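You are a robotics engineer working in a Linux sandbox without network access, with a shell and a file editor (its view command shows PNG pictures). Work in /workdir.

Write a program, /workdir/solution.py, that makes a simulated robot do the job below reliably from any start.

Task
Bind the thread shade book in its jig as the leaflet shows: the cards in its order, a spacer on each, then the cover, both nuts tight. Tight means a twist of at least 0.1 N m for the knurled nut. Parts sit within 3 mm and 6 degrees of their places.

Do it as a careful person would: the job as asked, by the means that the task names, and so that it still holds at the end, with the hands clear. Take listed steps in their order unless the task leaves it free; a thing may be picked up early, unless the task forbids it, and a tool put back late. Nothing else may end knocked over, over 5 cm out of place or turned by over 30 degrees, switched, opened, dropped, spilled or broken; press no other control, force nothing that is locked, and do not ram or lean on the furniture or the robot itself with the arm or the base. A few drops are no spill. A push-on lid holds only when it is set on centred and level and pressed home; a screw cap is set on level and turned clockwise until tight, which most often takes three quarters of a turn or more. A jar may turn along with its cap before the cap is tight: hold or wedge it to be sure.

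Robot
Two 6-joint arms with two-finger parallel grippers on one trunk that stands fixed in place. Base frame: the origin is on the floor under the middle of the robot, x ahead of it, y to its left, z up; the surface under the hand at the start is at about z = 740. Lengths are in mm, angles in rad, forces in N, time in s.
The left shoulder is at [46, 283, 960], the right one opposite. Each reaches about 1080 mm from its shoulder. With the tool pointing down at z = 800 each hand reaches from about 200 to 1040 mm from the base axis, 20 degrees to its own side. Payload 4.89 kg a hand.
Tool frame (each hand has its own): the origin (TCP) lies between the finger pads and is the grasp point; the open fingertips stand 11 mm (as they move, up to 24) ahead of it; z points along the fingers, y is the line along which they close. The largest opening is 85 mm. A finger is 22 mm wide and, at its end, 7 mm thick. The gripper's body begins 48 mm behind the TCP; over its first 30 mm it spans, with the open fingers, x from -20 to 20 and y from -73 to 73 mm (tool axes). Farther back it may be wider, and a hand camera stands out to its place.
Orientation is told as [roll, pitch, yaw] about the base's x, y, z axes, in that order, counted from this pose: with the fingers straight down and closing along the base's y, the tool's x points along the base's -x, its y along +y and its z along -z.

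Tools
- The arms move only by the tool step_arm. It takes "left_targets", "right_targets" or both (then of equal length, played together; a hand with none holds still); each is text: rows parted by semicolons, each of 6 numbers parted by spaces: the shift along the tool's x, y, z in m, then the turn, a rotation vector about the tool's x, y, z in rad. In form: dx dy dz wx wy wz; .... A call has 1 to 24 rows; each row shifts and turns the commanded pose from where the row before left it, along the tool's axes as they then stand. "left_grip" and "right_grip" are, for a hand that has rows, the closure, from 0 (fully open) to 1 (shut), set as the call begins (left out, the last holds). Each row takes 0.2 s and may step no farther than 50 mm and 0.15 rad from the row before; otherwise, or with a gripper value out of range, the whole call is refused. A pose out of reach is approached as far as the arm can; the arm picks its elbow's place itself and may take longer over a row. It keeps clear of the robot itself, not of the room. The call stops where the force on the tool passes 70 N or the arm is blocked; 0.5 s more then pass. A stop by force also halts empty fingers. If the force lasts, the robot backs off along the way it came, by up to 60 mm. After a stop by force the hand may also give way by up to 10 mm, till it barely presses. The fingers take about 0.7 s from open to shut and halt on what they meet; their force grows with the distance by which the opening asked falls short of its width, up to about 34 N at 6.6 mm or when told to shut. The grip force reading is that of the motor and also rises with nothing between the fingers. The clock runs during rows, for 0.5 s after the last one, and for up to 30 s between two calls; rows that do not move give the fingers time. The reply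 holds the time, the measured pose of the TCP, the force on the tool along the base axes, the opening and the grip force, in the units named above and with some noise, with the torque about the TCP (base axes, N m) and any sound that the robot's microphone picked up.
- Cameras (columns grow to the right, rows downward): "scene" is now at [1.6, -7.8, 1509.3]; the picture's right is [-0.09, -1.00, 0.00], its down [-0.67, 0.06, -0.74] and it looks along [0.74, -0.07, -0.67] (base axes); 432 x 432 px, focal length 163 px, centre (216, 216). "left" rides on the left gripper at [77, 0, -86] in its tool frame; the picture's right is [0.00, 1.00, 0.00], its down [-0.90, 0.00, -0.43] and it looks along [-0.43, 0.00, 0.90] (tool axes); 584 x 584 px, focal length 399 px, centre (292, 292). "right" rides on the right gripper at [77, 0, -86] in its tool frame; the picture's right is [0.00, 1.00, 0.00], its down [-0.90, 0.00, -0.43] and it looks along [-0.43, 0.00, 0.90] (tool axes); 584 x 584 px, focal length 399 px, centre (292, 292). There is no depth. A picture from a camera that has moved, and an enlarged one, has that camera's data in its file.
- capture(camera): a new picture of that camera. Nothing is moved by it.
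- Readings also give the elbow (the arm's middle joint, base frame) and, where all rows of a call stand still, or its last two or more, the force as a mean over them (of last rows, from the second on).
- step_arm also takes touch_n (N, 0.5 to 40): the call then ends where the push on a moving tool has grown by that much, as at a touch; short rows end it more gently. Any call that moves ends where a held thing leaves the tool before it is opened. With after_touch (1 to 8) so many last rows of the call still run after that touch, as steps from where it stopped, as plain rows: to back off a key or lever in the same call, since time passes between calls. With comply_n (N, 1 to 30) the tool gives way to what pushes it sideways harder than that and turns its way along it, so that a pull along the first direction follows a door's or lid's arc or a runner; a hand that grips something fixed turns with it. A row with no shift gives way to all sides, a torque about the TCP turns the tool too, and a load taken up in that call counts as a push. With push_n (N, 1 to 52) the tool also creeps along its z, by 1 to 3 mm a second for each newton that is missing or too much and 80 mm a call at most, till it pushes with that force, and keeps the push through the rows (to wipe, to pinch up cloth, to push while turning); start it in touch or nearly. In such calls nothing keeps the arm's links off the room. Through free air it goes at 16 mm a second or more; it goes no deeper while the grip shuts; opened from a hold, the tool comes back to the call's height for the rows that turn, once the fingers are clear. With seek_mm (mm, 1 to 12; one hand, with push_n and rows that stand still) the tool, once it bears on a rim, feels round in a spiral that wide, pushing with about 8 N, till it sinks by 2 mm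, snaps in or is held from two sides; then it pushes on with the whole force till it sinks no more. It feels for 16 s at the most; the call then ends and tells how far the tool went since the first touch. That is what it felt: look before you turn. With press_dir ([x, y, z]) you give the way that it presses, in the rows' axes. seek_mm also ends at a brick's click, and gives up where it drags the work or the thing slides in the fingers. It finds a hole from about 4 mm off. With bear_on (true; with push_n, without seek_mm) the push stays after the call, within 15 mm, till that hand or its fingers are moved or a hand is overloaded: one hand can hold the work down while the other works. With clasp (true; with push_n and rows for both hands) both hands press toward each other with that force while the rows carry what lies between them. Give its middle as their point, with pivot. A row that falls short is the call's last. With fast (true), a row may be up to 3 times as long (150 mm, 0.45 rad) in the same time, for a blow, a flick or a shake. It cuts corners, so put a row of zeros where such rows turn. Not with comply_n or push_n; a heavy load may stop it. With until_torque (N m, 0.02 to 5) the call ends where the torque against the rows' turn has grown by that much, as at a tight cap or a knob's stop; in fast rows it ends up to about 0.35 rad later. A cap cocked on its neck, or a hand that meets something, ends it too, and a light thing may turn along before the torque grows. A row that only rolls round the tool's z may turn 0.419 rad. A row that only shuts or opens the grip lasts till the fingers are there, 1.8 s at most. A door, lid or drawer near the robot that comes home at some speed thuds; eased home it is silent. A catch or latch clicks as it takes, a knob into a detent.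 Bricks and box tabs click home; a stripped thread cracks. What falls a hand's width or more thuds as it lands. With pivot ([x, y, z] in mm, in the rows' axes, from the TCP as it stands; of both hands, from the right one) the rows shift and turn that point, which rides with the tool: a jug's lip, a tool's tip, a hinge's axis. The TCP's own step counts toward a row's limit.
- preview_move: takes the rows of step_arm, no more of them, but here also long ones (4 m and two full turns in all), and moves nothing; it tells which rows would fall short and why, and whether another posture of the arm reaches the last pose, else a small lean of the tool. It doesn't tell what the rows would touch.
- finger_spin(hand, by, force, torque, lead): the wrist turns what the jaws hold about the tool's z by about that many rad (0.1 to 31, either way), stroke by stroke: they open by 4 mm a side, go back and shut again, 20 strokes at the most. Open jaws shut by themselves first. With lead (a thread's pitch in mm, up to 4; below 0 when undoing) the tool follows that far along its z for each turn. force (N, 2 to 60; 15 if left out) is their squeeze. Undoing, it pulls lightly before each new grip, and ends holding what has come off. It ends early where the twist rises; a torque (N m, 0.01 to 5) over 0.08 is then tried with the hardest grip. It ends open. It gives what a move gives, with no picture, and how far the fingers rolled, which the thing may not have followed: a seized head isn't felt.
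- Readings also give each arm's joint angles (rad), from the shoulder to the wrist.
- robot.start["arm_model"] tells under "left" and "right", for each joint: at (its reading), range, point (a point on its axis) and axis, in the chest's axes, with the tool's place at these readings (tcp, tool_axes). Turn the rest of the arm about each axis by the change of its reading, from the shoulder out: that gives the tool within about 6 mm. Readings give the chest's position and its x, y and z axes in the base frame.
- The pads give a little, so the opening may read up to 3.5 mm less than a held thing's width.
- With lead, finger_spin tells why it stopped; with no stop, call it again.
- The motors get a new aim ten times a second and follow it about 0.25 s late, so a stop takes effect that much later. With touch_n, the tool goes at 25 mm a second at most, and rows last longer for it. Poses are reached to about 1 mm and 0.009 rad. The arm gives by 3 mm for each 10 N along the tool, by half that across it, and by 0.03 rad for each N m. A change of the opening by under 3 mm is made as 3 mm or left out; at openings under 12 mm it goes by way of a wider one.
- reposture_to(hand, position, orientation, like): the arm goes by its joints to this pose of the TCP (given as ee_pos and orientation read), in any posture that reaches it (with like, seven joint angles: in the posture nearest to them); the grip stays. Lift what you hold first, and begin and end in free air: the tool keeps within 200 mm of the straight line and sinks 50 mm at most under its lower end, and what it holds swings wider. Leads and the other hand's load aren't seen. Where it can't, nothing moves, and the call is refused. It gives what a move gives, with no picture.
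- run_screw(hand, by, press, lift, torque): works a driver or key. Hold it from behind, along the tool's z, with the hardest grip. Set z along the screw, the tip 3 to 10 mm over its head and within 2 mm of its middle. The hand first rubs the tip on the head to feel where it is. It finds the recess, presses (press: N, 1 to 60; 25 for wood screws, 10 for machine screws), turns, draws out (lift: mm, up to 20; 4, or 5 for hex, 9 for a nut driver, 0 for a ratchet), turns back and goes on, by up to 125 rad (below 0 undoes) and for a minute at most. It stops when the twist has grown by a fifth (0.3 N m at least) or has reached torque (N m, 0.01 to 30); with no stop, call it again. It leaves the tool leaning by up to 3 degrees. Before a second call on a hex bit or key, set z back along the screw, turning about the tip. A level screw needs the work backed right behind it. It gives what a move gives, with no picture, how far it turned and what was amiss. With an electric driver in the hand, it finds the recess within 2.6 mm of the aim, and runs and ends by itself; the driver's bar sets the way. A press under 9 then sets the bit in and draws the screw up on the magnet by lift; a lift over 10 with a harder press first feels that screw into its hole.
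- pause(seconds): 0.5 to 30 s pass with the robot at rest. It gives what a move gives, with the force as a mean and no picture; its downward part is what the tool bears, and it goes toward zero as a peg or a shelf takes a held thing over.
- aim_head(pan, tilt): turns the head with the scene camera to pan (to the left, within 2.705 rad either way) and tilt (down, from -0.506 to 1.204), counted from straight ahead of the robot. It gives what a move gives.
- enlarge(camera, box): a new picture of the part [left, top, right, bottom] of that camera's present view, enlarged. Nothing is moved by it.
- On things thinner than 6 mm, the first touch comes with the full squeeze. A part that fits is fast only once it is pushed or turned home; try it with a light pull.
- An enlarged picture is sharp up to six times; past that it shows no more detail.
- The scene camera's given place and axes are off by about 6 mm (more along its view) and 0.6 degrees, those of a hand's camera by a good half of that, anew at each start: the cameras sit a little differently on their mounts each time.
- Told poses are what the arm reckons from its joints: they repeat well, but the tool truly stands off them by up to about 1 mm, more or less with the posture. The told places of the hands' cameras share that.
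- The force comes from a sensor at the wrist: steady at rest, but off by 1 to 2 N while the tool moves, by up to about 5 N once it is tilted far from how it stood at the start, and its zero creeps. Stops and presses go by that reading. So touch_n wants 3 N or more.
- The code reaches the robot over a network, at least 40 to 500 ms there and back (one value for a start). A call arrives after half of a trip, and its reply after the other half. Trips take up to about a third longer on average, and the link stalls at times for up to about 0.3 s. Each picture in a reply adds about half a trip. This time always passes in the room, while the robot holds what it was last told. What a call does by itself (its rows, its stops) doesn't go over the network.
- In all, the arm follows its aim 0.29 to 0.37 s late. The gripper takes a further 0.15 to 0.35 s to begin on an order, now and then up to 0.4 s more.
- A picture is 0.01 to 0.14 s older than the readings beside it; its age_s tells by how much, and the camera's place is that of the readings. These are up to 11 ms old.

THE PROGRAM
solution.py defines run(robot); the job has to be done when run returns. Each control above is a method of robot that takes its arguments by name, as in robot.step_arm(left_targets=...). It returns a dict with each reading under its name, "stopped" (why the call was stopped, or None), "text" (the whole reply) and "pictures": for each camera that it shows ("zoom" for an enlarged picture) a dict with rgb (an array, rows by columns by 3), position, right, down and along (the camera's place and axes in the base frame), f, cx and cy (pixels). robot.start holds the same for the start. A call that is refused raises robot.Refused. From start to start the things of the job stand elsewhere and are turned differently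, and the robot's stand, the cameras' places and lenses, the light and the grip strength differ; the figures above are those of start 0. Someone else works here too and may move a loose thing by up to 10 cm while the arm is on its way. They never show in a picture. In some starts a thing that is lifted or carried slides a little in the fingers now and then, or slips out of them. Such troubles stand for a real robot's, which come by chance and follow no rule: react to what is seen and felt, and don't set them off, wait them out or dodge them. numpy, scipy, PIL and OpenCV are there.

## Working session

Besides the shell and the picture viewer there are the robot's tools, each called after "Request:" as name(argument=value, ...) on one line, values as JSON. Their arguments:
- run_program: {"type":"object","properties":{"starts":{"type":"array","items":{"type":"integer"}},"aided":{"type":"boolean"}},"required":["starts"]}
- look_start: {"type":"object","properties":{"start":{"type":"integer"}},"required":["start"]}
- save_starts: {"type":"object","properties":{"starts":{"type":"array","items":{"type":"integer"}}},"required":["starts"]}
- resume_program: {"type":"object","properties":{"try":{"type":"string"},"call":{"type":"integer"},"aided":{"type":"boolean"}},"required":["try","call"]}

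Start 0 reads:
clock: 0.0
left_ee_pos: [507.6, 237.8, 1012.8]
left_orientation: [0.0, -0.002, 0.0]
left_force: [0.0, 0.0, 0.0]
left_wrist_torque: [0.0, 0.0, 0.0]
left_finger_gap: 85.3
left_grasp_force: 0.1
left_joint angles: [0.105, -0.014, 0.0, 1.923, 1.911, 1.571, 0.105]
left_elbow: [52.9, 414.0, 1385.0]
right_ee_pos: [710.9, -288.2, 1010.1]
right_orientation: [0.0, 0.0, 0.0]
right_force: [0.0, 0.0, 0.0]
right_wrist_torque: [0.0, 0.0, 0.0]
right_finger_gap: 85.3
right_grasp_force: 0.0
right_joint angles: [-0.003, 0.414, 0.0, 1.408, 1.822, 1.571, -0.003]
right_elbow: [231.2, -414.0, 1349.1]
chest position: [0.0, -0.1, 959.9]
chest axes: [[1.0, -0.0002, 0.0], [0.0002, 1.0, 0.0], [0.0, 0.0, 1.0]]
head pan, tilt: [-0.089, 0.735]
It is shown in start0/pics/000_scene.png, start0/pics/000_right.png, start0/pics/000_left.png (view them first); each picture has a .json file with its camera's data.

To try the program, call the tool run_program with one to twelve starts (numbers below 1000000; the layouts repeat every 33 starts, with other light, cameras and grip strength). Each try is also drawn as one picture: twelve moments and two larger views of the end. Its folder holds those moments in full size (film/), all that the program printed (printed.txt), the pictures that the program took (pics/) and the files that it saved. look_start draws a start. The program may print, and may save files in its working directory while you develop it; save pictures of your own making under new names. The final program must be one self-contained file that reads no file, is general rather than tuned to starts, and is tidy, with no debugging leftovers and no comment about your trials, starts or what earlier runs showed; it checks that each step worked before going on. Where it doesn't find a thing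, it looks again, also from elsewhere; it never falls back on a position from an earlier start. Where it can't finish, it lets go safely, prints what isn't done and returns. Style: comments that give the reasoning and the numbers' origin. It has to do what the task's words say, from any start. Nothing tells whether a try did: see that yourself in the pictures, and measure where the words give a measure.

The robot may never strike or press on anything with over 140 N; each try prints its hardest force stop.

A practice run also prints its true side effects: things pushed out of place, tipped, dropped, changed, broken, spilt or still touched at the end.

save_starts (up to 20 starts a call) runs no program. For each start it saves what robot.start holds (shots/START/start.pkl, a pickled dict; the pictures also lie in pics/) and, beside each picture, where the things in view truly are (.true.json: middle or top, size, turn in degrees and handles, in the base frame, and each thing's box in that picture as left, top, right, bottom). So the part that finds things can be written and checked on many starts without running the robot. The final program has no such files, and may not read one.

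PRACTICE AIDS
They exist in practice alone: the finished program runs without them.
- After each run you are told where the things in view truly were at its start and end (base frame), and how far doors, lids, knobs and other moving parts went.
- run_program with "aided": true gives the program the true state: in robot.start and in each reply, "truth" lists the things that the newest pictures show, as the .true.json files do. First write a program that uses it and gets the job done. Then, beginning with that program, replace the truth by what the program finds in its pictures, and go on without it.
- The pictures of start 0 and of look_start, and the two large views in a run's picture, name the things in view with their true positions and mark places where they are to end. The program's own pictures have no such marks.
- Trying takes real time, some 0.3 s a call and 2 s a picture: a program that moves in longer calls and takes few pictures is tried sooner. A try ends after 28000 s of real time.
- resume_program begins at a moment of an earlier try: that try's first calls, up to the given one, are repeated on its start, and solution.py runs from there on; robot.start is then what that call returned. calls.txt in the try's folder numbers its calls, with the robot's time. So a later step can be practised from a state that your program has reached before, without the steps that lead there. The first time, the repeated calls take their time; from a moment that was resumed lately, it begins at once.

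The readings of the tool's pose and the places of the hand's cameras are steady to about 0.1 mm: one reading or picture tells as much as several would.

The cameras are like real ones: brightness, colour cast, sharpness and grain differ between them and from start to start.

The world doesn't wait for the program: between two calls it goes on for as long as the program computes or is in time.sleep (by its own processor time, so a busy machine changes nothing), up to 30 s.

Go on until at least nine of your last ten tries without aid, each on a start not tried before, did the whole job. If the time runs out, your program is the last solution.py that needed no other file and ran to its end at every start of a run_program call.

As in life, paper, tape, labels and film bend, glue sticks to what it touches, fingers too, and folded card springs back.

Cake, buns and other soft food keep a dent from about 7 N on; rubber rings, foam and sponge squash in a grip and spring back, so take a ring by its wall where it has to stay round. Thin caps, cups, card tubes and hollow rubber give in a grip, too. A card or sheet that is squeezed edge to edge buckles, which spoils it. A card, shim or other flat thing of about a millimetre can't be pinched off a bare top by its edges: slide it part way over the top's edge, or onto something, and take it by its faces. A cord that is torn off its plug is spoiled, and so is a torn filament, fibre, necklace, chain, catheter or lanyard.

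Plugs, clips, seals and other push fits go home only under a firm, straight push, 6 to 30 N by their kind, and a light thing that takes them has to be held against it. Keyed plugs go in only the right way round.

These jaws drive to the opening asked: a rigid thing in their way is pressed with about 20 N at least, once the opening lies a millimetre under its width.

```bash
cd /workdir; ls -laR . | head -50; for f in start0/pics/*.json; do echo $f; cat $f; echo; done; nproc; free -g; python3 -V
```

```text
.:
total 16
drwxr-xr-x  4 agent agent 4096 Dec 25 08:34 .
drwxr-xr-x 22 root  root  4096 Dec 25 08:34 ..
drwxr-xr-x  2 agent agent 4096 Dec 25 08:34 pics
drwxr-xr-x  3 agent agent 4096 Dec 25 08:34 start0

./pics:
total 8
drwxr-xr-x 2 agent agent 4096 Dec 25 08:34 .
drwxr-xr-x 4 agent agent 4096 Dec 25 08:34 ..

./start0:
total 12
drwxr-xr-x 3 agent agent 4096 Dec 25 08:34 .
drwxr-xr-x 4 agent agent 4096 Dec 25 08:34 ..
drwxr-xr-x 2 agent agent 4096 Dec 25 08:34 pics

./start0/pics:
total 1072
drwxr-xr-x 2 agent agent   4096 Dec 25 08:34 .
drwxr-xr-x 3 agent agent   4096 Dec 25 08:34 ..
-rw-r--r-- 1 agent agent    192 Jan  1  1970 000_left.json
-rw-r--r-- 1 agent agent 328937 Jan  1  1970 000_left.png
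-rw-r--r-- 1 agent agent    196 Jan  1  1970 000_right.json
-rw-r--r-- 1 agent agent 495171 Jan  1  1970 000_right.png
-rw-r--r-- 1 agent agent    192 Jan  1  1970 000_scene.json
-rw-r--r-- 1 agent agent 249395 Jan  1  1970 000_scene.png
start0/pics/000_left.json
{"position": [431.1, 238.7, 1099.4], "right": [0.0004, 1.0, -0.0], "down": [0.9018, -0.0003, 0.4321], "along": [0.4321, -0.0002, -0.9019], "f": 398.6, "cx": 292.0, "cy": 292.0, "age_s": 0.106}
start0/pics/000_right.json
{"position": [634.3, -287.7, 1096.4], "right": [0.0005, 1.0, -0.0007], "down": [0.9022, -0.0002, 0.4313], "along": [0.4313, -0.0008, -0.9022], "f": 398.6, "cx": 292.0, "cy": 292.0, "age_s": 0.091}
start0/pics/000_scene.json
{"position": [1.6, -7.8, 1509.3], "right": [-0.0887, -0.9961, 0.0], "down": [-0.6676, 0.0595, -0.7421], "along": [0.7392, -0.0658, -0.6703], "f": 162.9, "cx": 216.0, "cy": 216.0, "age_s": 0.1}
2
               total        used        free      shared  buff/cache   available
Mem:               3           0           3           0           0           3
Swap:              0           0           0
Python 3.13.15
```

View /workdir/start0/pics/000_scene.png

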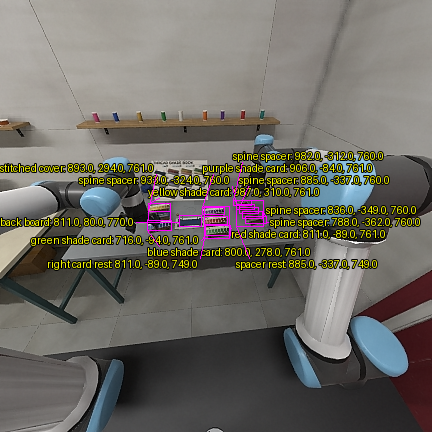

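View /workdir/start0/pics/000_right.png

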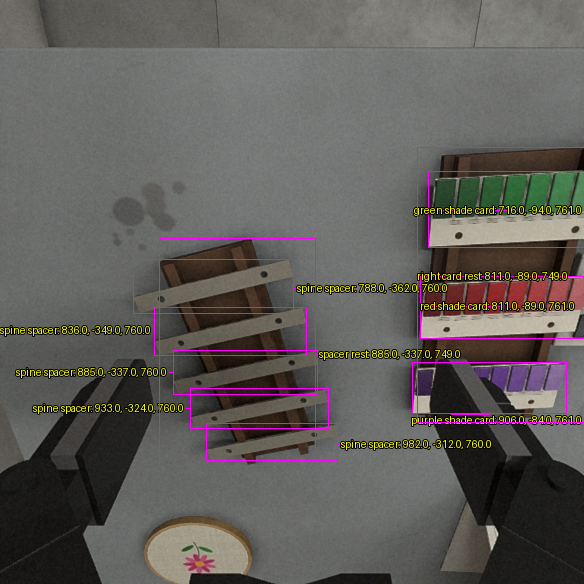

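View /workdir/start0/pics/000_left.png

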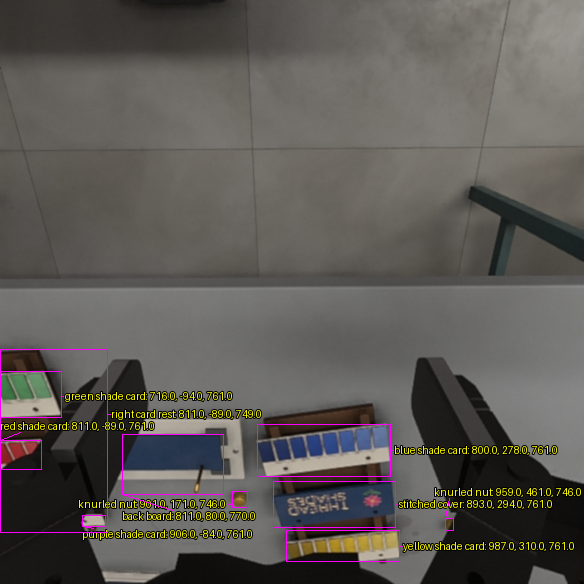

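Request:
save_starts(starts=[0,1,2,3,4,5,6,7,8,9,10,11,12,13,14,15,16,17,18,19])

```text
shots/0: start.pkl, pics/000_scene.true.json, pics/000_right.true.json, pics/000_left.true.json
shots/1: start.pkl, pics/000_scene.true.json, pics/000_right.true.json, pics/000_left.true.json
shots/2: start.pkl, pics/000_scene.true.json, pics/000_right.true.json, pics/000_left.true.json
shots/3: start.pkl, pics/000_scene.true.json, pics/000_right.true.json, pics/000_left.true.json
shots/4: start.pkl, pics/000_scene.true.json, pics/000_right.true.json, pics/000_left.true.json
shots/5: start.pkl, pics/000_scene.true.json, pics/000_right.true.json, pics/000_left.true.json
shots/6: start.pkl, pics/000_scene.true.json, pics/000_right.true.json, pics/000_left.true.json
shots/7: start.pkl, pics/000_scene.true.json, pics/000_right.true.json, pics/000_left.true.json
shots/8: start.pkl, pics/000_scene.true.json, pics/000_right.true.json, pics/000_left.true.json
shots/9: start.pkl, pics/000_scene.true.json, pics/000_right.true.json, pics/000_left.true.json
shots/10: start.pkl, pics/000_scene.true.json, pics/000_right.true.json, pics/000_left.true.json
shots/11: start.pkl, pics/000_scene.true.json, pics/000_right.true.json, pics/000_left.true.json
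shots/12: start.pkl, pics/000_scene.true.json, pics/000_right.true.json, pics/000_left.true.json
shots/13: start.pkl, pics/000_scene.true.json, pics/000_right.true.json, pics/000_left.true.json
shots/14: start.pkl, pics/000_scene.true.json, pics/000_right.true.json, pics/000_left.true.json
shots/15: start.pkl, pics/000_scene.true.json, pics/000_right.true.json, pics/000_left.true.json
shots/16: start.pkl, pics/000_scene.true.json, pics/000_right.true.json, pics/000_left.true.json
shots/17: start.pkl, pics/000_scene.true.json, pics/000_right.true.json, pics/000_left.true.json
shots/18: start.pkl, pics/000_scene.true.json, pics/000_right.true.json, pics/000_left.true.json
shots/19: start.pkl, pics/000_scene.true.json, pics/000_right.true.json, pics/000_left.true.json
```

Request:
look_start(start=1)

```text
clock: 0.0
left_ee_pos: [543.9, 137.1, 1019.6]
left_orientation: [0.0, 0.0, 0.0]
left_force: [0.0, 0.0, 0.0]
left_wrist_torque: [0.0, 0.0, 0.0]
left_finger_gap: 85.2
left_grasp_force: 0.1
left_joint angles: [0.288, 0.166, 0.0, 1.709, 1.876, 1.571, 0.288]
left_elbow: [124.9, 393.0, 1379.0]
right_ee_pos: [539.5, -362.2, 1031.5]
right_orientation: [0.0, 0.0, 0.0]
right_force: [0.0, 0.0, 0.0]
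right_wrist_torque: [0.0, 0.0, 0.0]
right_finger_gap: 85.2
right_grasp_force: 0.1
right_joint angles: [-0.161, -0.026, 0.0, 1.887, 1.859, 1.571, -0.161]
right_elbow: [50.0, -411.1, 1385.0]
chest position: [-0.0, 0.0, 960.1]
chest axes: [[1.0, 0.0, 0.0], [0.0, 1.0, 0.0], [0.0, 0.0, 1.0]]
head pan, tilt: [-0.161, 0.707]
pictures: runs/002_start1/pics/000_scene.png, runs/002_start1/pics/000_right.png, runs/002_start1/pics/000_left.png
```

```bash
cd /workdir; ls -R shots/0 runs; cat shots/0/pics/000_scene.true.json; echo; cat shots/0/pics/000_left.true.json; python3 -c "
import pickle
d=pickle.load(open('shots/0/start.pkl','rb'))
for k,v in d.items():
    if k!='pictures': print(k, v)
print({k:{kk:(vv if kk!='rgb' else vv.shape) for kk,vv in v.items()} for k,v in d['pictures'].items()})
"
```

```text
runs:
002_start1

runs/002_start1:
pics

runs/002_start1/pics:
000_left.json
000_left.png
000_right.json
000_right.png
000_scene.json
000_scene.png

shots/0:
pics
start.pkl

shots/0/pics:
000_left.json
000_left.png
000_left.true.json
000_right.json
000_right.png
000_right.true.json
000_scene.json
000_scene.png
000_scene.true.json
{"time_s": 0.0, "things": [{"name": "red shade card", "centre": [811.0, -89.0, 761.0], "size": [150.0, 58.0, 5.0], "yaw": -87.0, "tilt": 0, "foot_top_z": [759.0, 764.0], "box": [204, 216, 227, 224]}, {"name": "spine spacer", "centre": [788.0, -362.0, 760.0], "size": [150.0, 17.0, 3.0], "yaw": -76.0, "tilt": 0, "foot_top_z": [759.0, 762.0], "box": [245, 216, 266, 223]}, {"name": "yellow shade card", "centre": [987.0, 310.0, 761.0], "size": [150.0, 58.0, 5.0], "yaw": -80.0, "tilt": 0, "foot_top_z": [759.0, 764.0], "box": [148, 203, 170, 211]}, {"name": "spine spacer", "centre": [836.0, -349.0, 760.0], "size": [150.0, 17.0, 3.0], "yaw": -76.0, "tilt": 0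, "foot_top_z": [759.0, 762.0], "box": [242, 211, 262, 218]}, {"name": "green shade card", "centre": [716.0, -94.0, 761.0], "size": [150.0, 58.0, 5.0], "yaw": -87.0, "tilt": 0, "foot_top_z": [759.0, 764.0], "box": [205, 225, 230, 235]}, {"name": "spine spacer", "centre": [885.0, -337.0, 760.0], "size": [150.0, 17.0, 3.0], "yaw": -76.0, "tilt": 0, "foot_top_z": [759.0, 762.0], "box": [239, 207, 258, 213]}, {"name": "blue shade card", "centre": [800.0, 278.0, 761.0], "size": [150.0, 58.0, 5.0], "yaw": -80.0, "tilt": 0, "foot_top_z": [759.0, 764.0], "box": [147, 220, 171, 230]}, {"name": "spine spacer", "centre": [933.0, -324.0, 760.0], "size": [150.0, 17.0, 3.0], "yaw": -76.0, "tilt": 0, "foot_top_z": [759.0, 762.0], "box": [236, 204, 254, 209]}, {"name": "purple shade card", "centre": [906.0, -84.0, 761.0], "size": [150.0, 58.0, 5.0], "yaw": -87.0, "tilt": 0, "foot_top_z": [759.0, 764.0], "box": [202, 207, 224, 214]}, {"name": "spine spacer", "centre": [982.0, -312.0, 760.0], "size": [150.0, 17.0, 3.0], "yaw": -76.0, "tilt": 0, "foot_top_z": [759.0, 762.0], "box": [233, 200, 251, 205]}, {"name": "stitched cover", "centre": [893.0, 294.0, 761.0], "size": [150.0, 58.0, 4.0], "yaw": -80.0, "tilt": 0, "foot_top_z": [759.0, 763.0], "box": [148, 211, 170, 220]}, {"name": "knurled nut", "centre": [959.0, 461.0, 746.0], "size": [17.0, 17.0, 13.0], "yaw": -82.0, "tilt": 0, "foot_top_z": [740.0, 753.0]}, {"name": "knurled nut", "centre": [901.0, 171.0, 746.0], "size": [17.0, 17.0, 13.0], "yaw": -98.0, "tilt": 0, "foot_top_z": [740.0, 753.0]}, {"name": "spacer rest", "centre": [885.0, -337.0, 749.0], "size": [90.0, 260.0, 19.0], "yaw": -76.0, "tilt": 0, "foot_top_z": [740.0, 759.0], "box": [236, 200, 263, 226]}, {"name": "right card rest", "centre": [811.0, -89.0, 749.0], "size": [130.0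, 280.0, 19.0], "yaw": -87.0, "tilt": 0, "foot_top_z": [740.0, 759.0], "box": [204, 206, 229, 238]}, {"name": "back board", "centre": [811.0, 80.0, 770.0], "size": [150.0, 58.0, 41.0], "yaw": -90.0, "tilt": 0, "foot_top_z": [749.0, 790.0], "box": [179, 215, 201, 226]}]}
{"time_s": 0.0, "things": [{"name": "red shade card", "centre": [811.0, -89.0, 761.0], "size": [150.0, 58.0, 5.0], "yaw": -87.0, "tilt": 0, "foot_top_z": [759.0, 764.0], "box": [0, 440, 41, 469]}, {"name": "spine spacer", "centre": [788.0, -362.0, 760.0], "size": [150.0, 17.0, 3.0], "yaw": -76.0, "tilt": 0, "foot_top_z": [759.0, 762.0]}, {"name": "yellow shade card", "centre": [987.0, 310.0, 761.0], "size": [150.0, 58.0, 5.0], "yaw": -80.0, "tilt": 0, "foot_top_z": [759.0, 764.0], "box": [286, 530, 399, 561]}, {"name": "spine spacer", "centre": [836.0, -349.0, 760.0], "size": [150.0, 17.0, 3.0], "yaw": -76.0, "tilt": 0, "foot_top_z": [759.0, 762.0]}, {"name": "green shade card", "centre": [716.0, -94.0, 761.0], "size": [150.0, 58.0, 5.0], "yaw": -87.0, "tilt": 0, "foot_top_z": [759.0, 764.0], "box": [0, 371, 61, 417]}, {"name": "spine spacer", "centre": [885.0, -337.0, 760.0], "size": [150.0, 17.0, 3.0], "yaw": -76.0, "tilt": 0, "foot_top_z": [759.0, 762.0]}, {"name": "blue shade card", "centre": [800.0, 278.0, 761.0], "size": [150.0, 58.0, 5.0], "yaw": -80.0, "tilt": 0, "foot_top_z": [759.0, 764.0], "box": [257, 424, 390, 476]}, {"name": "spine spacer", "centre": [933.0, -324.0, 760.0], "size": [150.0, 17.0, 3.0], "yaw": -76.0, "tilt": 0, "foot_top_z": [759.0, 762.0]}, {"name": "purple shade card", "centre": [906.0, -84.0, 761.0], "size": [150.0, 58.0, 5.0], "yaw": -87.0, "tilt": 0, "foot_top_z": [759.0, 764.0], "box": [82, 515, 105, 526]}, {"name": "spine spacer", "centre": [982.0, -312.0, 760.0], "size":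 [150.0, 17.0, 3.0], "yaw": -76.0, "tilt": 0, "foot_top_z": [759.0, 762.0]}, {"name": "stitched cover", "centre": [893.0, 294.0, 761.0], "size": [150.0, 58.0, 4.0], "yaw": -80.0, "tilt": 0, "foot_top_z": [759.0, 763.0], "box": [273, 481, 395, 527]}, {"name": "knurled nut", "centre": [959.0, 461.0, 746.0], "size": [17.0, 17.0, 13.0], "yaw": -82.0, "tilt": 0, "foot_top_z": [740.0, 753.0], "box": [445, 518, 453, 530]}, {"name": "knurled nut", "centre": [901.0, 171.0, 746.0], "size": [17.0, 17.0, 13.0], "yaw": -98.0, "tilt": 0, "foot_top_z": [740.0, 753.0], "box": [232, 491, 247, 507]}, {"name": "spacer rest", "centre": [885.0, -337.0, 749.0], "size": [90.0, 260.0, 19.0], "yaw": -76.0, "tilt": 0, "foot_top_z": [740.0, 759.0]}, {"name": "right card rest", "centre": [811.0, -89.0, 749.0], "size": [130.0, 280.0, 19.0], "yaw": -87.0, "tilt": 0, "foot_top_z": [740.0, 759.0], "box": [0, 349, 107, 532]}, {"name": "back board", "centre": [811.0, 80.0, 770.0], "size": [150.0, 58.0, 41.0], "yaw": -90.0, "tilt": 0, "foot_top_z": [749.0, 790.0], "box": [122, 434, 223, 494]}]}stopped None
text clock: 0.0
left_ee_pos: [507.6, 237.8, 1012.8]
left_orientation: [0.0, -0.002, 0.0]
left_force: [0.0, 0.0, 0.0]
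left_wrist_torque: [0.0, 0.0, 0.0]
left_finger_gap: 85.3
left_grasp_force: 0.1
left_joint angles: [0.105, -0.014, 0.0, 1.923, 1.911, 1.571, 0.105]
left_elbow: [52.9, 414.0, 1385.0]
right_ee_pos: [710.9, -288.2, 1010.1]
right_orientation: [0.0, 0.0, 0.0]
right_force: [0.0, 0.0, 0.0]
right_wrist_torque: [0.0, 0.0, 0.0]
right_finger_gap: 85.3
right_grasp_force: 0.0
right_joint angles: [-0.003, 0.414, 0.0, 1.408, 1.822, 1.571, -0.003]
right_elbow: [231.2, -414.0, 1349.1]
chest position: [0.0, -0.1, 959.9]
chest axes: [[1.0, -0.0002, 0.0], [0.0002, 1.0, 0.0], [0.0, 0.0, 1.0]]
head pan, tilt: [-0.089, 0.735]
clock 0.0
left_ee_pos [507.6, 237.8, 1012.8]
left_orientation [0.0, -0.002, 0.0]
left_force [0.0, 0.0, 0.0]
left_wrist_torque [0.0, 0.0, 0.0]
left_finger_gap 85.3
left_grasp_force 0.1
left_joint angles [0.105, -0.014, 0.0, 1.923, 1.911, 1.571, 0.105]
left_elbow [52.9, 414.0, 1385.0]
right_ee_pos [710.9, -288.2, 1010.1]
right_orientation [0.0, 0.0, 0.0]
right_force [0.0, 0.0, 0.0]
right_wrist_torque [0.0, 0.0, 0.0]
right_finger_gap 85.3
right_grasp_force 0.0
right_joint angles [-0.003, 0.414, 0.0, 1.408, 1.822, 1.571, -0.003]
right_elbow [231.2, -414.0, 1349.1]
chest position [0.0, -0.1, 959.9]
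chest axes [[1.0, -0.0002, 0.0], [0.0002, 1.0, 0.0], [0.0, 0.0, 1.0]]
head pan, tilt [-0.089, 0.735]
arm_model {'left': {'at': [0.10507, -0.01396, 0.0, 1.92335, 1.91114, 1.5708, 0.10489], 'range': [[-2.96706, 2.96706], [-1.65806, 1.95477], [0.0, 0.0], [0.03491, 2.86234], [-1.15192, 4.76475], [-2.96706, 2.96706], [-3.05433, 3.05433]], 'point': [[60.0, 420.0, 0.0], [45.5, 282.8, 0.0], [45.5, 282.8, 0.0], [53.4, 413.7, 425.0], [421.1, 374.9, 294.7], [407.7, 248.6, 294.7], [507.4, 238.1, 194.9]], 'axis': [[0.0, 0.0, -1.0], [0.1049, 0.9945, 0.0], [0.0, 0.0, 0.0], [0.1049, 0.9945, 0.0], [-0.1049, -0.9945, 0.0], [0.9945, -0.1049, 0.0016], [-0.0016, 0.0001, 1.0]], 'slides': [False, False, False, False, False, False, False], 'tcp': [507.6, 238.1, 52.8], 'tool_axes': [[-1.0, 0.0002, -0.0016], [0.0002, 1.0, -0.0001], [0.0016, -0.0001, -1.0]]}, 'right': {'at': [-0.00314, 0.41312, 0.0, 1.40813, 1.82212, 1.57097, -0.00279], 'range': [[-2.96706, 2.96706], [-1.65806, 1.95477], [0.0, 0.0], [0.03491, 2.86234], [-1.15192, 4.76475], [-2.96706, 2.96706], [-3.05433, 3.05433]], 'point': [[60.0, -420.0, 0.0], [60.4, -282.0, 0.0], [60.4, -282.0, 0.0], [230.7, -413.5, 389.2], [610.4, -414.7, 292.0], [610.8, -287.7, 292.0], [710.9, -288.0, 192.1]], 'axis': [[0.0, 0.0, 1.0], [0.0031, 1.0, 0.0], [0.0, 0.0, 0.0], [0.0031, 1.0, 0.0], [-0.0031, -1.0, 0.0], [-1.0, 0.0031, -0.0007], [0.0007, -0.0002, -1.0]], 'slides': [False, False, False, False, False, False, False], 'tcp': [711.0, -288.1, 50.1], 'tool_axes': [[-1.0, 0.0003, -0.0007], [0.0003, 1.0, -0.0002], [0.0007, -0.0002, -1.0]]}}
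{'scene': {'position': array([   1.6,   -7.8, 1509.3]), 'right': array([-0.0887, -0.9961,  0.    ]), 'down': array([-0.6676,  0.0595, -0.7421]), 'along': array([ 0.7392, -0.0658, -0.6703]), 'f': 162.9, 'cx': 216.0, 'cy': 216.0, 'age_s': 0.1, 'rgb': (432, 432, 3)}, 'right': {'position': array([ 634.3, -287.7, 1096.4]), 'right': array([ 5.e-04,  1.e+00, -7.e-04]), 'down': array([ 9.022e-01, -2.000e-04,  4.313e-01]), 'along': array([ 4.313e-01, -8.000e-04, -9.022e-01]), 'f': 398.6, 'cx': 292.0, 'cy': 292.0, 'age_s': 0.091, 'rgb': (584, 584, 3)}, 'left': {'position': array([ 431.1,  238.7, 1099.4]), 'right': array([ 4.e-04,  1.e+00, -0.e+00]), 'down': array([ 9.018e-01, -3.000e-04,  4.321e-01]), 'along': array([ 4.321e-01, -2.000e-04, -9.019e-01]), 'f': 398.6, 'cx': 292.0, 'cy': 292.0, 'age_s': 0.106, 'rgb': (584, 584, 3)}}
```

View /workdir/runs/002_start1/pics/000_scene.png

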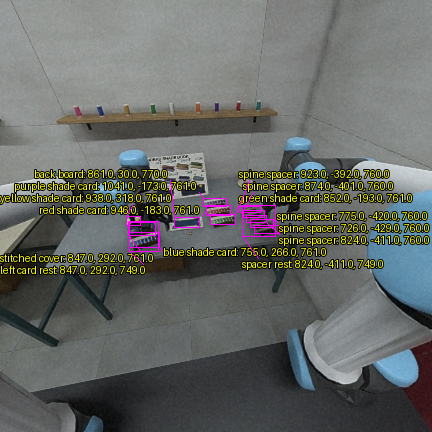

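Request:
save_starts(starts=[20,21,22,23,24,25,26,27,28,29,30,31,32,33,34,35,36,37,38,39])

```text
shots/20: start.pkl, pics/000_scene.true.json, pics/000_right.true.json, pics/000_left.true.json
shots/21: start.pkl, pics/000_scene.true.json, pics/000_right.true.json, pics/000_left.true.json
shots/22: start.pkl, pics/000_scene.true.json, pics/000_right.true.json, pics/000_left.true.json
shots/23: start.pkl, pics/000_scene.true.json, pics/000_right.true.json, pics/000_left.true.json
shots/24: start.pkl, pics/000_scene.true.json, pics/000_right.true.json, pics/000_left.true.json
shots/25: start.pkl, pics/000_scene.true.json, pics/000_right.true.json, pics/000_left.true.json
shots/26: start.pkl, pics/000_scene.true.json, pics/000_right.true.json, pics/000_left.true.json
shots/27: start.pkl, pics/000_scene.true.json, pics/000_right.true.json, pics/000_left.true.json
shots/28: start.pkl, pics/000_scene.true.json, pics/000_right.true.json, pics/000_left.true.json
shots/29: start.pkl, pics/000_scene.true.json, pics/000_right.true.json, pics/000_left.true.json
shots/30: start.pkl, pics/000_scene.true.json, pics/000_right.true.json, pics/000_left.true.json
shots/31: start.pkl, pics/000_scene.true.json, pics/000_right.true.json, pics/000_left.true.json
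shots/32: start.pkl, pics/000_scene.true.json, pics/000_right.true.json, pics/000_left.true.json
shots/33: start.pkl, pics/000_scene.true.json, pics/000_right.true.json, pics/000_left.true.json
shots/34: start.pkl, pics/000_scene.true.json, pics/000_right.true.json, pics/000_left.true.json
shots/35: start.pkl, pics/000_scene.true.json, pics/000_right.true.json, pics/000_left.true.json
shots/36: start.pkl, pics/000_scene.true.json, pics/000_right.true.json, pics/000_left.true.json
shots/37: start.pkl, pics/000_scene.true.json, pics/000_right.true.json, pics/000_left.true.json
shots/38: start.pkl, pics/000_scene.true.json, pics/000_right.true.json, pics/000_left.true.json
shots/39: start.pkl, pics/000_scene.true.json, pics/000_right.true.json, pics/000_left.true.json
```

```bash
cd /workdir; cat > tab.py <<'E'
import json,pickle,glob,os
for s in range(40):
    if not os.path.exists(f'shots/{s}'): continue
    d=pickle.load(open(f'shots/{s}/start.pkl','rb'))
    T=json.load(open(f'shots/{s}/pics/000_scene.true.json'))['things']
    print('==',s,d['left_ee_pos'],d['right_ee_pos'],d['head pan, tilt'],d['chest position'], d['pictures']['left']['f'],d['pictures']['scene']['f'])
    out=[]
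    for t in sorted(T,key=lambda t:t['name']):
        n=t['name'].replace(' shade card','').replace('spine ','').replace('knurled ','').replace('stitched ','')
        if n=='spacer': continue
        out.append(f"{n}:{t['centre'][0]:.0f},{t['centre'][1]:.0f},{t['foot_top_z'][0]:.0f},{t['yaw']:.0f}")
    print('  ',' '.join(out), 'nsp',sum(t['name']=='spine spacer' for t in T))
E
python3 tab.py
```

```text
== 0 [507.6, 237.8, 1012.8] [710.9, -288.2, 1010.1] [-0.089, 0.735] [0.0, -0.1, 959.9] 398.6 162.9
   back board:811,80,749,-90 blue:800,278,759,-80 green:716,-94,759,-87 nut:959,461,740,-82 nut:901,171,740,-98 purple:906,-84,759,-87 red:811,-89,759,-87 right card rest:811,-89,740,-87 spacer rest:885,-337,740,-76 cover:893,294,759,-80 yellow:987,310,759,-80 nsp 5
== 1 [543.9, 137.1, 1019.6] [539.5, -362.2, 1031.5] [-0.161, 0.707] [-0.0, 0.0, 960.1] 398.6 185.6
   back board:861,30,749,-90 blue:755,266,759,-74 green:852,-193,759,-84 nut:664,288,740,26 nut:771,11,740,-40 left card rest:847,292,740,-74 purple:1041,-173,759,-84 red:946,-183,759,-84 spacer rest:824,-411,740,-79 cover:847,292,759,-74 yellow:938,318,759,-74 nsp 5
== 2 [557.4, 314.9, 1057.4] [523.2, -201.2, 1042.4] [0.079, 0.927] [0.0, -0.0, 960.0] 398.6 167.6
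   blue:797,275,759,-76 green:776,-92,759,-102 nut:861,432,740,-20 nut:718,520,740,-175 purple:962,-131,759,-102 red:869,-112,759,-102 spacer rest:816,-323,740,-81 cover:890,298,759,-76 yellow:982,321,759,-76 nsp 5
== 3 [527.2, 311.4, 1030.8] [559.9, -232.9, 987.1] [0.161, 0.592] [0.1, -0.0, 959.9] 398.6 176.5
   back board:811,130,749,-90 blue:669,345,759,-94 green:771,-60,759,-85 nut:942,333,740,-65 left card rest:764,338,740,-94 purple:960,-44,759,-85 red:866,-52,759,-85 right card rest:866,-52,740,-85 cover:764,338,759,-94 yellow:859,331,759,-94 nsp 5
== 4 [653.1, 437.5, 1041.6] [654.8, -178.3, 1040.8] [0.182, 0.88] [0.1, 0.0, 960.1] 398.6 205.9
   blue:759,361,759,-85 green:715,-14,759,-92 nut:781,503,740,-166 nut:674,549,740,12 left card rest:853,370,740,-85 purple:904,-22,759,-92 red:809,-18,759,-92 right card rest:809,-18,740,-92 spacer rest:760,-230,740,-78 cover:853,370,759,-85 yellow:948,378,759,-85 nsp 5
== 5 [611.1, 265.8, 1044.9] [539.6, -252.1, 1079.1] [0.079, 0.859] [0.1, -0.0, 959.8] 398.6 221.0
   back board:811,80,749,-90 blue:765,318,759,-80 green:772,-115,759,-80 nut:792,190,740,156 nut:769,458,740,-102 left card rest:858,335,740,-80 purple:959,-83,759,-80 red:865,-99,759,-80 spacer rest:811,-301,740,-78 cover:858,335,759,-80 yellow:952,352,759,-80 nsp 5
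== 6 [699.5, 249.2, 1020.0] [626.7, -305.4, 990.2] [-0.016, 0.794] [-0.0, -0.2, 960.1] 398.6 193.4
   back board:811,80,749,-90 blue:748,336,759,-93 green:754,-104,759,-88 nut:740,213,740,-93 left card rest:843,330,740,-93 purple:944,-99,759,-88 red:849,-102,759,-88 right card rest:849,-102,740,-88 spacer rest:780,-327,740,-76 cover:843,330,759,-93 yellow:938,325,759,-93 nsp 5
== 7 [536.8, 161.7, 1040.3] [602.8, -395.8, 1078.2] [-0.042, 0.75] [-0.1, 0.0, 960.1] 398.6 169.5
   back board:811,-20,749,-90 blue:728,161,759,-87 green:813,-219,759,-91 nut:756,310,740,-58 left card rest:823,166,740,-87 purple:1003,-221,759,-91 red:908,-220,759,-91 cover:823,166,759,-87 yellow:918,171,759,-87 nsp 5
== 8 [684.7, 274.2, 1051.9] [716.0, -325.2, 995.5] [0.042, 0.744] [-0.1, -0.1, 959.9] 398.6 177.2
   back board:861,130,749,-90 blue:821,324,759,-95 green:728,-58,759,-99 nut:967,573,740,132 nut:861,507,740,171 purple:916,-87,759,-99 red:822,-73,759,-99 right card rest:822,-73,740,-99 spacer rest:851,-292,740,-89 cover:916,317,759,-95 yellow:1011,309,759,-95 nsp 5
== 9 [622.5, 220.0, 1083.4] [662.0, -244.9, 989.9] [-0.079, 0.744] [0.0, 0.1, 960.1] 398.6 207.4
   blue:674,320,759,-91 green:772,-105,759,-83 nut:676,168,740,-72 nut:819,429,740,-26 left card rest:769,318,740,-91 purple:960,-83,759,-83 red:866,-94,759,-83 right card rest:866,-94,740,-83 spacer rest:791,-364,740,-60 cover:769,318,759,-91 yellow:864,316,759,-91 nsp 5
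== 10 [538.4, 155.9, 1054.6] [586.9, -277.6, 987.7] [-0.035, 0.771] [-0.0, 0.1, 960.0] 398.6 164.4
   back board:811,30,749,-90 blue:682,231,759,-95 green:671,-187,759,-83 left card rest:776,223,740,-95 purple:860,-164,759,-83 red:766,-175,759,-83 right card rest:766,-175,740,-83 spacer rest:775,-403,740,-109 cover:776,223,759,-95 yellow:871,216,759,-95 nsp 5
== 11 [604.7, 311.1, 1049.1] [615.5, -182.3, 998.8] [0.129, 0.616] [-0.1, -0.1, 960.1] 398.6 208.4
   back board:811,180,749,-90 blue:776,357,759,-85 green:806,-33,759,-93 nut:805,524,740,116 left card rest:870,365,740,-85 purple:996,-42,759,-93 red:901,-37,759,-93 right card rest:901,-37,740,-93 spacer rest:903,-253,740,-86 cover:870,365,759,-85 yellow:965,374,759,-85 nsp 5
== 12 [519.3, 210.5, 1075.6] [655.3, -332.3, 1032.1] [0.08, 0.906] [0.2, 0.2, 960.2] 398.6 166.1
   blue:759,336,759,-91 green:676,-86,759,-94 nut:778,474,740,92 nut:686,173,740,155 purple:865,-99,759,-94 red:771,-93,759,-94 right card rest:771,-93,740,-94 spacer rest:747,-356,740,-84 cover:854,334,759,-91 yellow:949,332,759,-91 nsp 5
== 13 [567.3, 345.7, 1033.9] [561.4, -190.9, 1070.4] [0.122, 0.771] [-0.0, 0.0, 960.0] 398.6 218.8
   back board:811,130,749,-90 blue:673,372,759,-79 green:733,-34,759,-94 nut:678,195,740,160 nut:941,538,740,94 left card rest:766,390,740,-79 purple:922,-46,759,-94 red:827,-40,759,-94 spacer rest:819,-280,740,-115 cover:766,390,759,-79 yellow:859,409,759,-79 nsp 5
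== 14 [553.0, 238.7, 1055.4] [674.8, -332.6, 1035.4] [-0.054, 0.567] [-0.1, -0.1, 960.1] 398.6 221.4
   blue:809,279,759,-96 green:814,-190,759,-86 nut:940,150,740,-153 nut:892,407,740,111 purple:1004,-178,759,-86 red:909,-184,759,-86 right card rest:909,-184,740,-86 spacer rest:792,-387,740,-90 cover:903,269,759,-96 yellow:998,258,759,-96 nsp 5
== 15 [692.4, 194.6, 989.5] [572.7, -382.9, 989.1] [-0.106, 0.763] [-0.0, 0.1, 959.9] 398.6 161.1
   back board:811,-20,749,-90 blue:710,152,759,-89 green:682,-223,759,-86 nut:1032,156,740,60 nut:706,333,740,68 left card rest:805,154,740,-89 purple:871,-211,759,-86 red:777,-217,759,-86 spacer rest:754,-439,740,-66 cover:805,154,759,-89 yellow:900,155,759,-89 nsp 5
== 16 [530.8, 181.3, 1017.3] [650.2, -244.1, 1086.9] [-0.042, 0.766] [-0.0, 0.1, 959.9] 398.6 196.8
   back board:811,80,749,-90 blue:685,338,759,-90 green:762,-105,759,-91 nut:705,166,740,-170 nut:984,205,740,23 left card rest:780,337,740,-90 purple:952,-108,759,-91 red:857,-107,759,-91 spacer rest:774,-360,740,-63 cover:780,337,759,-90 yellow:875,336,759,-90 nsp 5
== 17 [579.8, 307.6, 1063.3] [583.9, -210.3, 1084.6] [0.044, 0.808] [-0.0, 0.1, 960.0] 398.6 191.8
   blue:848,317,759,-92 green:723,-36,759,-99 nut:995,534,740,-137 purple:910,-67,759,-99 red:817,-52,759,-99 right card rest:817,-52,740,-99 spacer rest:834,-273,740,-115 cover:943,314,759,-92 yellow:1038,311,759,-92 nsp 5
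== 18 [619.9, 191.7, 1053.9] [620.0, -350.7, 1005.5] [-0.056, 0.707] [-0.0, 0.0, 960.0] 398.6 216.1
   blue:696,223,759,-80 green:728,-179,759,-84 nut:824,367,740,55 nut:965,310,740,84 left card rest:789,240,740,-80 purple:916,-158,759,-84 red:822,-168,759,-84 right card rest:822,-168,740,-84 spacer rest:751,-383,740,-79 cover:789,240,759,-80 yellow:883,257,759,-80 nsp 5
== 19 [617.1, 324.8, 1058.4] [646.1, -289.3, 1002.7] [-0.079, 0.951] [0.2, 0.2, 960.1] 398.6 200.8
   back board:811,80,749,-90 blue:676,294,759,-99 green:713,-99,759,-102 nut:914,405,740,-23 left card rest:770,280,740,-99 purple:898,-139,759,-102 red:805,-119,759,-102 right card rest:805,-119,740,-102 spacer rest:761,-343,740,-94 cover:770,280,759,-99 yellow:864,266,759,-99 nsp 5
== 20 [641.1, 348.3, 992.7] [681.8, -294.8, 1010.0] [0.045, 0.581] [-0.1, -0.0, 960.0] 398.6 214.3
   back board:811,130,749,-90 blue:708,375,759,-94 green:750,-60,759,-81 nut:984,448,740,-68 nut:814,252,740,-88 left card rest:803,368,740,-94 purple:938,-32,759,-81 red:844,-46,759,-81 spacer rest:818,-315,740,-114 cover:803,368,759,-94 yellow:898,361,759,-94 nsp 5
== 21 [678.7, 337.3, 1001.1] [551.7, -261.7, 981.9] [0.01, 0.578] [0.1, 0.0, 960.1] 398.6 200.2
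   back board:861,80,749,-90 blue:755,270,759,-85 green:741,-82,759,-93 nut:1088,296,740,52 nut:828,406,740,-77 left card rest:850,279,740,-85 purple:931,-91,759,-93 red:836,-86,759,-93 spacer rest:826,-351,740,-79 cover:850,279,759,-85 yellow:944,288,759,-85 nsp 5
== 22 [601.3, 166.8, 1050.1] [531.3, -293.1, 989.8] [0.052, 0.592] [-0.1, 0.1, 960.0] 398.6 212.0
   back board:811,-20,749,-90 blue:756,212,759,-103 green:707,-186,759,-93 nut:827,314,740,0 nut:633,355,740,40 left card rest:849,190,740,-103 purple:897,-197,759,-93 red:802,-192,759,-93 right card rest:802,-192,740,-93 cover:849,190,759,-103 yellow:941,169,759,-103 nsp 5
== 23 [577.4, 231.6, 992.4] [520.6, -207.8, 1043.2] [0.112, 0.644] [0.0, 0.1, 960.0] 398.6 200.3
   back board:811,180,749,-90 blue:713,378,759,-94 green:795,-40,759,-82 nut:894,201,740,-78 left card rest:807,372,740,-94 purple:984,-14,759,-82 red:889,-27,759,-82 spacer rest:803,-258,740,-69 cover:807,372,759,-94 yellow:902,366,759,-94 nsp 5
== 24 [634.4, 170.5, 1030.5] [566.6, -245.5, 995.9] [-0.12, 0.667] [-0.1, 0.1, 960.1] 398.6 169.8
   back board:811,30,749,-90 blue:712,249,759,-81 green:734,-179,759,-87 nut:847,439,740,-58 nut:659,412,740,-69 left card rest:806,264,740,-81 purple:924,-169,759,-87 red:829,-174,759,-87 spacer rest:765,-374,740,-70 cover:806,264,759,-81 yellow:900,279,759,-81 nsp 5
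== 25 [718.9, 353.6, 1016.9] [709.0, -341.5, 1019.3] [0.096, 0.757] [0.0, -0.0, 959.9] 398.6 169.3
   back board:861,130,749,-90 blue:771,352,759,-101 green:765,-64,759,-92 nut:753,586,740,16 nut:765,140,740,100 left card rest:864,333,740,-101 purple:955,-70,759,-92 red:860,-67,759,-92 spacer rest:812,-304,740,-79 cover:864,333,759,-101 yellow:957,314,759,-101 nsp 5
== 26 [554.6, 228.7, 1081.0] [694.3, -333.1, 1022.4] [0.051, 0.766] [-0.1, -0.1, 959.8] 398.6 168.2
   back board:811,80,749,-90 blue:676,251,759,-75 green:753,-95,759,-99 nut:738,410,740,15 left card rest:768,275,740,-75 purple:941,-126,759,-99 red:847,-111,759,-99 right card rest:847,-111,740,-99 spacer rest:837,-340,740,-98 cover:768,275,759,-75 yellow:860,299,759,-75 nsp 5
== 27 [612.8, 192.6, 1047.0] [633.8, -329.5, 996.2] [0.023, 0.904] [0.1, -0.0, 959.9] 398.6 183.3
   back board:811,80,749,-90 blue:776,256,759,-88 green:700,-83,759,-99 nut:849,463,740,30 nut:628,328,740,-63 purple:888,-113,759,-99 red:794,-98,759,-99 right card rest:794,-98,740,-99 spacer rest:831,-321,740,-65 cover:871,260,759,-88 yellow:966,263,759,-88 nsp 5
== 28 [592.5, 240.0, 1041.4] [611.9, -186.6, 1075.4] [0.021, 0.518] [0.1, 0.0, 959.9] 398.6 161.9
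   back board:811,130,749,-90 blue:797,334,759,-76 green:734,-66,759,-98 nut:692,435,740,66 nut:828,548,740,-89 left card rest:889,358,740,-76 purple:922,-92,759,-98 red:828,-79,759,-98 right card rest:828,-79,740,-98 cover:889,358,759,-76 yellow:981,381,759,-76 nsp 5
== 29 [558.1, 202.2, 985.2] [648.2, -268.1, 986.0] [-0.119, 0.942] [-0.0, -0.1, 959.9] 398.6 169.4
   back board:811,80,749,-90 blue:751,283,759,-90 green:662,-150,759,-89 left card rest:846,283,740,-90 purple:852,-148,759,-89 red:757,-149,759,-89 right card rest:757,-149,740,-89 spacer rest:880,-324,740,-90 cover:846,283,759,-90 yellow:941,282,759,-90 nsp 5
== 30 [600.1, 280.5, 1052.8] [613.3, -115.0, 1058.1] [0.106, 0.82] [-0.2, 0.0, 960.2] 398.6 207.7
   back board:811,180,749,-90 blue:738,394,759,-84 green:740,-43,759,-77 nut:656,375,740,-139 nut:1028,488,740,-72 purple:925,1,759,-77 red:833,-21,759,-77 right card rest:833,-21,740,-77 spacer rest:789,-216,740,-86 cover:833,404,759,-84 yellow:927,414,759,-84 nsp 5
== 31 [631.7, 274.1, 1013.9] [634.1, -241.2, 1042.0] [-0.054, 0.675] [-0.1, -0.1, 960.0] 398.6 171.1
   blue:694,268,759,-76 green:702,-130,759,-81 nut:716,108,740,-175 nut:870,150,740,-75 left card rest:786,292,740,-76 purple:890,-99,759,-81 red:796,-115,759,-81 right card rest:796,-115,740,-81 spacer rest:801,-328,740,-97 cover:786,292,759,-76 yellow:878,315,759,-76 nsp 5
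== 32 [703.1, 278.7, 995.7] [682.6, -405.0, 1058.8] [0.038, 0.719] [0.0, 0.1, 960.0] 398.6 199.3
   back board:861,80,749,-90 blue:772,338,759,-103 green:751,-123,759,-81 nut:680,368,740,-163 nut:799,110,740,149 left card rest:864,317,740,-103 purple:939,-94,759,-81 red:845,-109,759,-81 spacer rest:916,-333,740,-95 cover:864,317,759,-103 yellow:957,295,759,-103 nsp 5
== 33 [529.9, 182.8, 1082.0] [514.4, -222.6, 1075.3] [-0.084, 0.749] [-0.1, -0.2, 960.1] 398.6 186.4
   back board:811,80,749,-90 blue:800,278,759,-80 green:716,-94,759,-87 nut:901,171,740,-98 purple:906,-84,759,-87 red:811,-89,759,-87 cover:893,294,759,-80 yellow:987,310,759,-80 nsp 5
== 34 [660.2, 217.4, 1040.2] [621.4, -327.2, 1023.4] [-0.138, 0.958] [0.2, -0.1, 959.8] 398.6 184.5
   back board:861,30,749,-90 blue:755,266,759,-74 green:852,-194,759,-84 nut:664,288,740,26 nut:771,11,740,-40 left card rest:847,292,740,-74 purple:1041,-173,759,-84 red:946,-183,759,-84 spacer rest:824,-411,740,-79 cover:847,292,759,-74 yellow:938,318,759,-74 nsp 5
== 35 [579.3, 260.9, 983.4] [608.9, -221.0, 1074.4] [0.106, 0.937] [0.1, 0.1, 960.1] 398.6 188.6
   back board:861,80,749,-90 blue:797,275,759,-76 green:776,-92,759,-102 nut:861,432,740,-20 nut:718,520,740,-175 left card rest:890,298,740,-76 purple:962,-131,759,-102 red:869,-112,759,-102 spacer rest:816,-323,740,-81 cover:890,298,759,-76 yellow:982,321,759,-76 nsp 5
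== 36 [544.2, 264.9, 1083.7] [539.0, -153.1, 1050.7] [0.129, 0.951] [0.1, 0.1, 960.0] 398.6 177.9
   back board:811,130,749,-90 blue:669,345,759,-94 green:771,-60,759,-85 nut:942,333,740,-65 nut:808,574,740,16 left card rest:764,338,740,-94 purple:960,-44,759,-85 red:866,-52,759,-85 cover:764,338,759,-94 yellow:859,331,759,-94 nsp 5
== 37 [560.9, 399.0, 1025.9] [540.7, -146.6, 1057.5] [0.168, 0.658] [0.0, 0.1, 959.9] 398.6 217.2
   blue:759,361,759,-85 green:715,-14,759,-92 nut:781,503,740,-166 nut:674,549,740,12 left card rest:853,370,740,-85 purple:904,-22,759,-92 red:809,-18,759,-92 right card rest:809,-18,740,-92 spacer rest:760,-230,740,-78 cover:853,370,759,-85 yellow:948,378,759,-85 nsp 5
== 38 [527.7, 189.2, 1060.3] [605.9, -264.6, 1080.5] [-0.002, 0.963] [-0.1, -0.0, 959.9] 398.6 171.8
   back board:811,80,749,-90 blue:765,318,759,-80 green:772,-115,759,-80 nut:792,190,740,156 nut:769,458,740,-102 purple:959,-83,759,-80 red:865,-99,759,-80 spacer rest:811,-301,740,-78 cover:858,335,759,-80 yellow:952,352,759,-80 nsp 5
== 39 [580.8, 216.5, 1071.0] [556.6, -278.3, 1026.6] [0.066, 0.724] [0.2, -0.1, 960.0] 398.6 174.7
   back board:811,80,749,-90 blue:748,336,759,-93 green:754,-104,759,-88 nut:892,88,740,-180 nut:740,213,740,-93 left card rest:843,330,740,-93 purple:944,-99,759,-88 red:849,-102,759,-88 spacer rest:780,-327,740,-76 cover:843,330,759,-93 yellow:938,325,759,-93 nsp 5
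```

```bash
cd /workdir; mkdir -p dev; cat > dev/base.py <<'E'
import numpy as np, cv2, json, pickle
from scipy.spatial.transform import Rotation as Rot
R0=np.diag([-1.,1,-1])
def ori2R(o): return Rot.from_euler('xyz',o).as_matrix()@R0
def Rz(a): return Rot.from_euler('z',a).as_matrix()
def Ry(a): return Rot.from_euler('y',a).as_matrix()
class Bot:
    def __init__(s,robot):
        s.r=robot; s.last=robot.start
    def pose(s,h): return np.array(s.last[h+'_ee_pos'],float), ori2R(s.last[h+'_orientation'])
    def rows(s,h,p,R,step=45,rstep=0.14,n=None):
        p0,Ra=s.pose(h)
        rv=Rot.from_matrix(Ra.T@R).as_rotvec()
        n=n or max(1,int(np.ceil(max(np.linalg.norm(p-p0)/step,np.linalg.norm(rv)/rstep))))
        out=[];Rc=Ra
        for i in range(n):
            d=Rc.T@(p-p0)/n/1000
            out.append(list(d)+list(rv/n)); Rc=Rc@Rot.from_rotvec(rv/n).as_matrix()
        return out
    def go(s,h,p,R,grip=None,step=45,**k):
        rows=s.rows(h,np.array(p,float),R,step)
        for i in range(0,len(rows),24):
            a={h+'_targets':';'.join(' '.join('%.6f'%v for v in r) for r in rows[i:i+24])}
            if grip is not None: a[h+'_grip']=grip
            s.last=s.r.step_arm(**a,**k)
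        return s.last
E
cat dev/base.py > solution.py; cat >> solution.py <<'E'
def run(robot):
    b=Bot(robot)
    T=robot.start['truth']
    print(T)
    r=b.go('left',[700,450,1050],R0); print(r['text']); print(r['pictures'].keys())
    r=b.go('right',[700,-450,1050],R0)
    robot.aim_head(pan=0.05,tilt=0.6)
    r=robot.capture(camera='scene'); print(r['text'])
    r=robot.enlarge(camera='scene',box=[140,150,290,300]); print(r['text']); print({k:v for k,v in r['pictures']['zoom'].items() if k!='rgb'}, r['pictures']['zoom']['rgb'].shape)
    r=robot.enlarge(camera='scene',box=[170,160,242,232])
    b.go('left',[800,80,950],R0); robot.capture(camera='left')
    b.go('left',[800,80,850],R0); robot.capture(camera='left')
    robot.enlarge(camera='left',box=[150,150,450,450])
    b.go('left',[880,80,950],Ry(-0.6)@R0); robot.capture(camera='left')
    b.go('left',[850,290,900],R0); robot.capture(camera='left')
    b.go('left',[800,280,830],R0); robot.capture(camera='left')
    b.go('left',[900,171,830],R0); robot.capture(camera='left')
    b.go('left',[900,171,1000],R0)
    b.go('right',[800,-90,900],R0); robot.capture(camera='right')
    b.go('right',[800,-350,860],R0); robot.capture(camera='right')
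E
```

```text
(no output)
```

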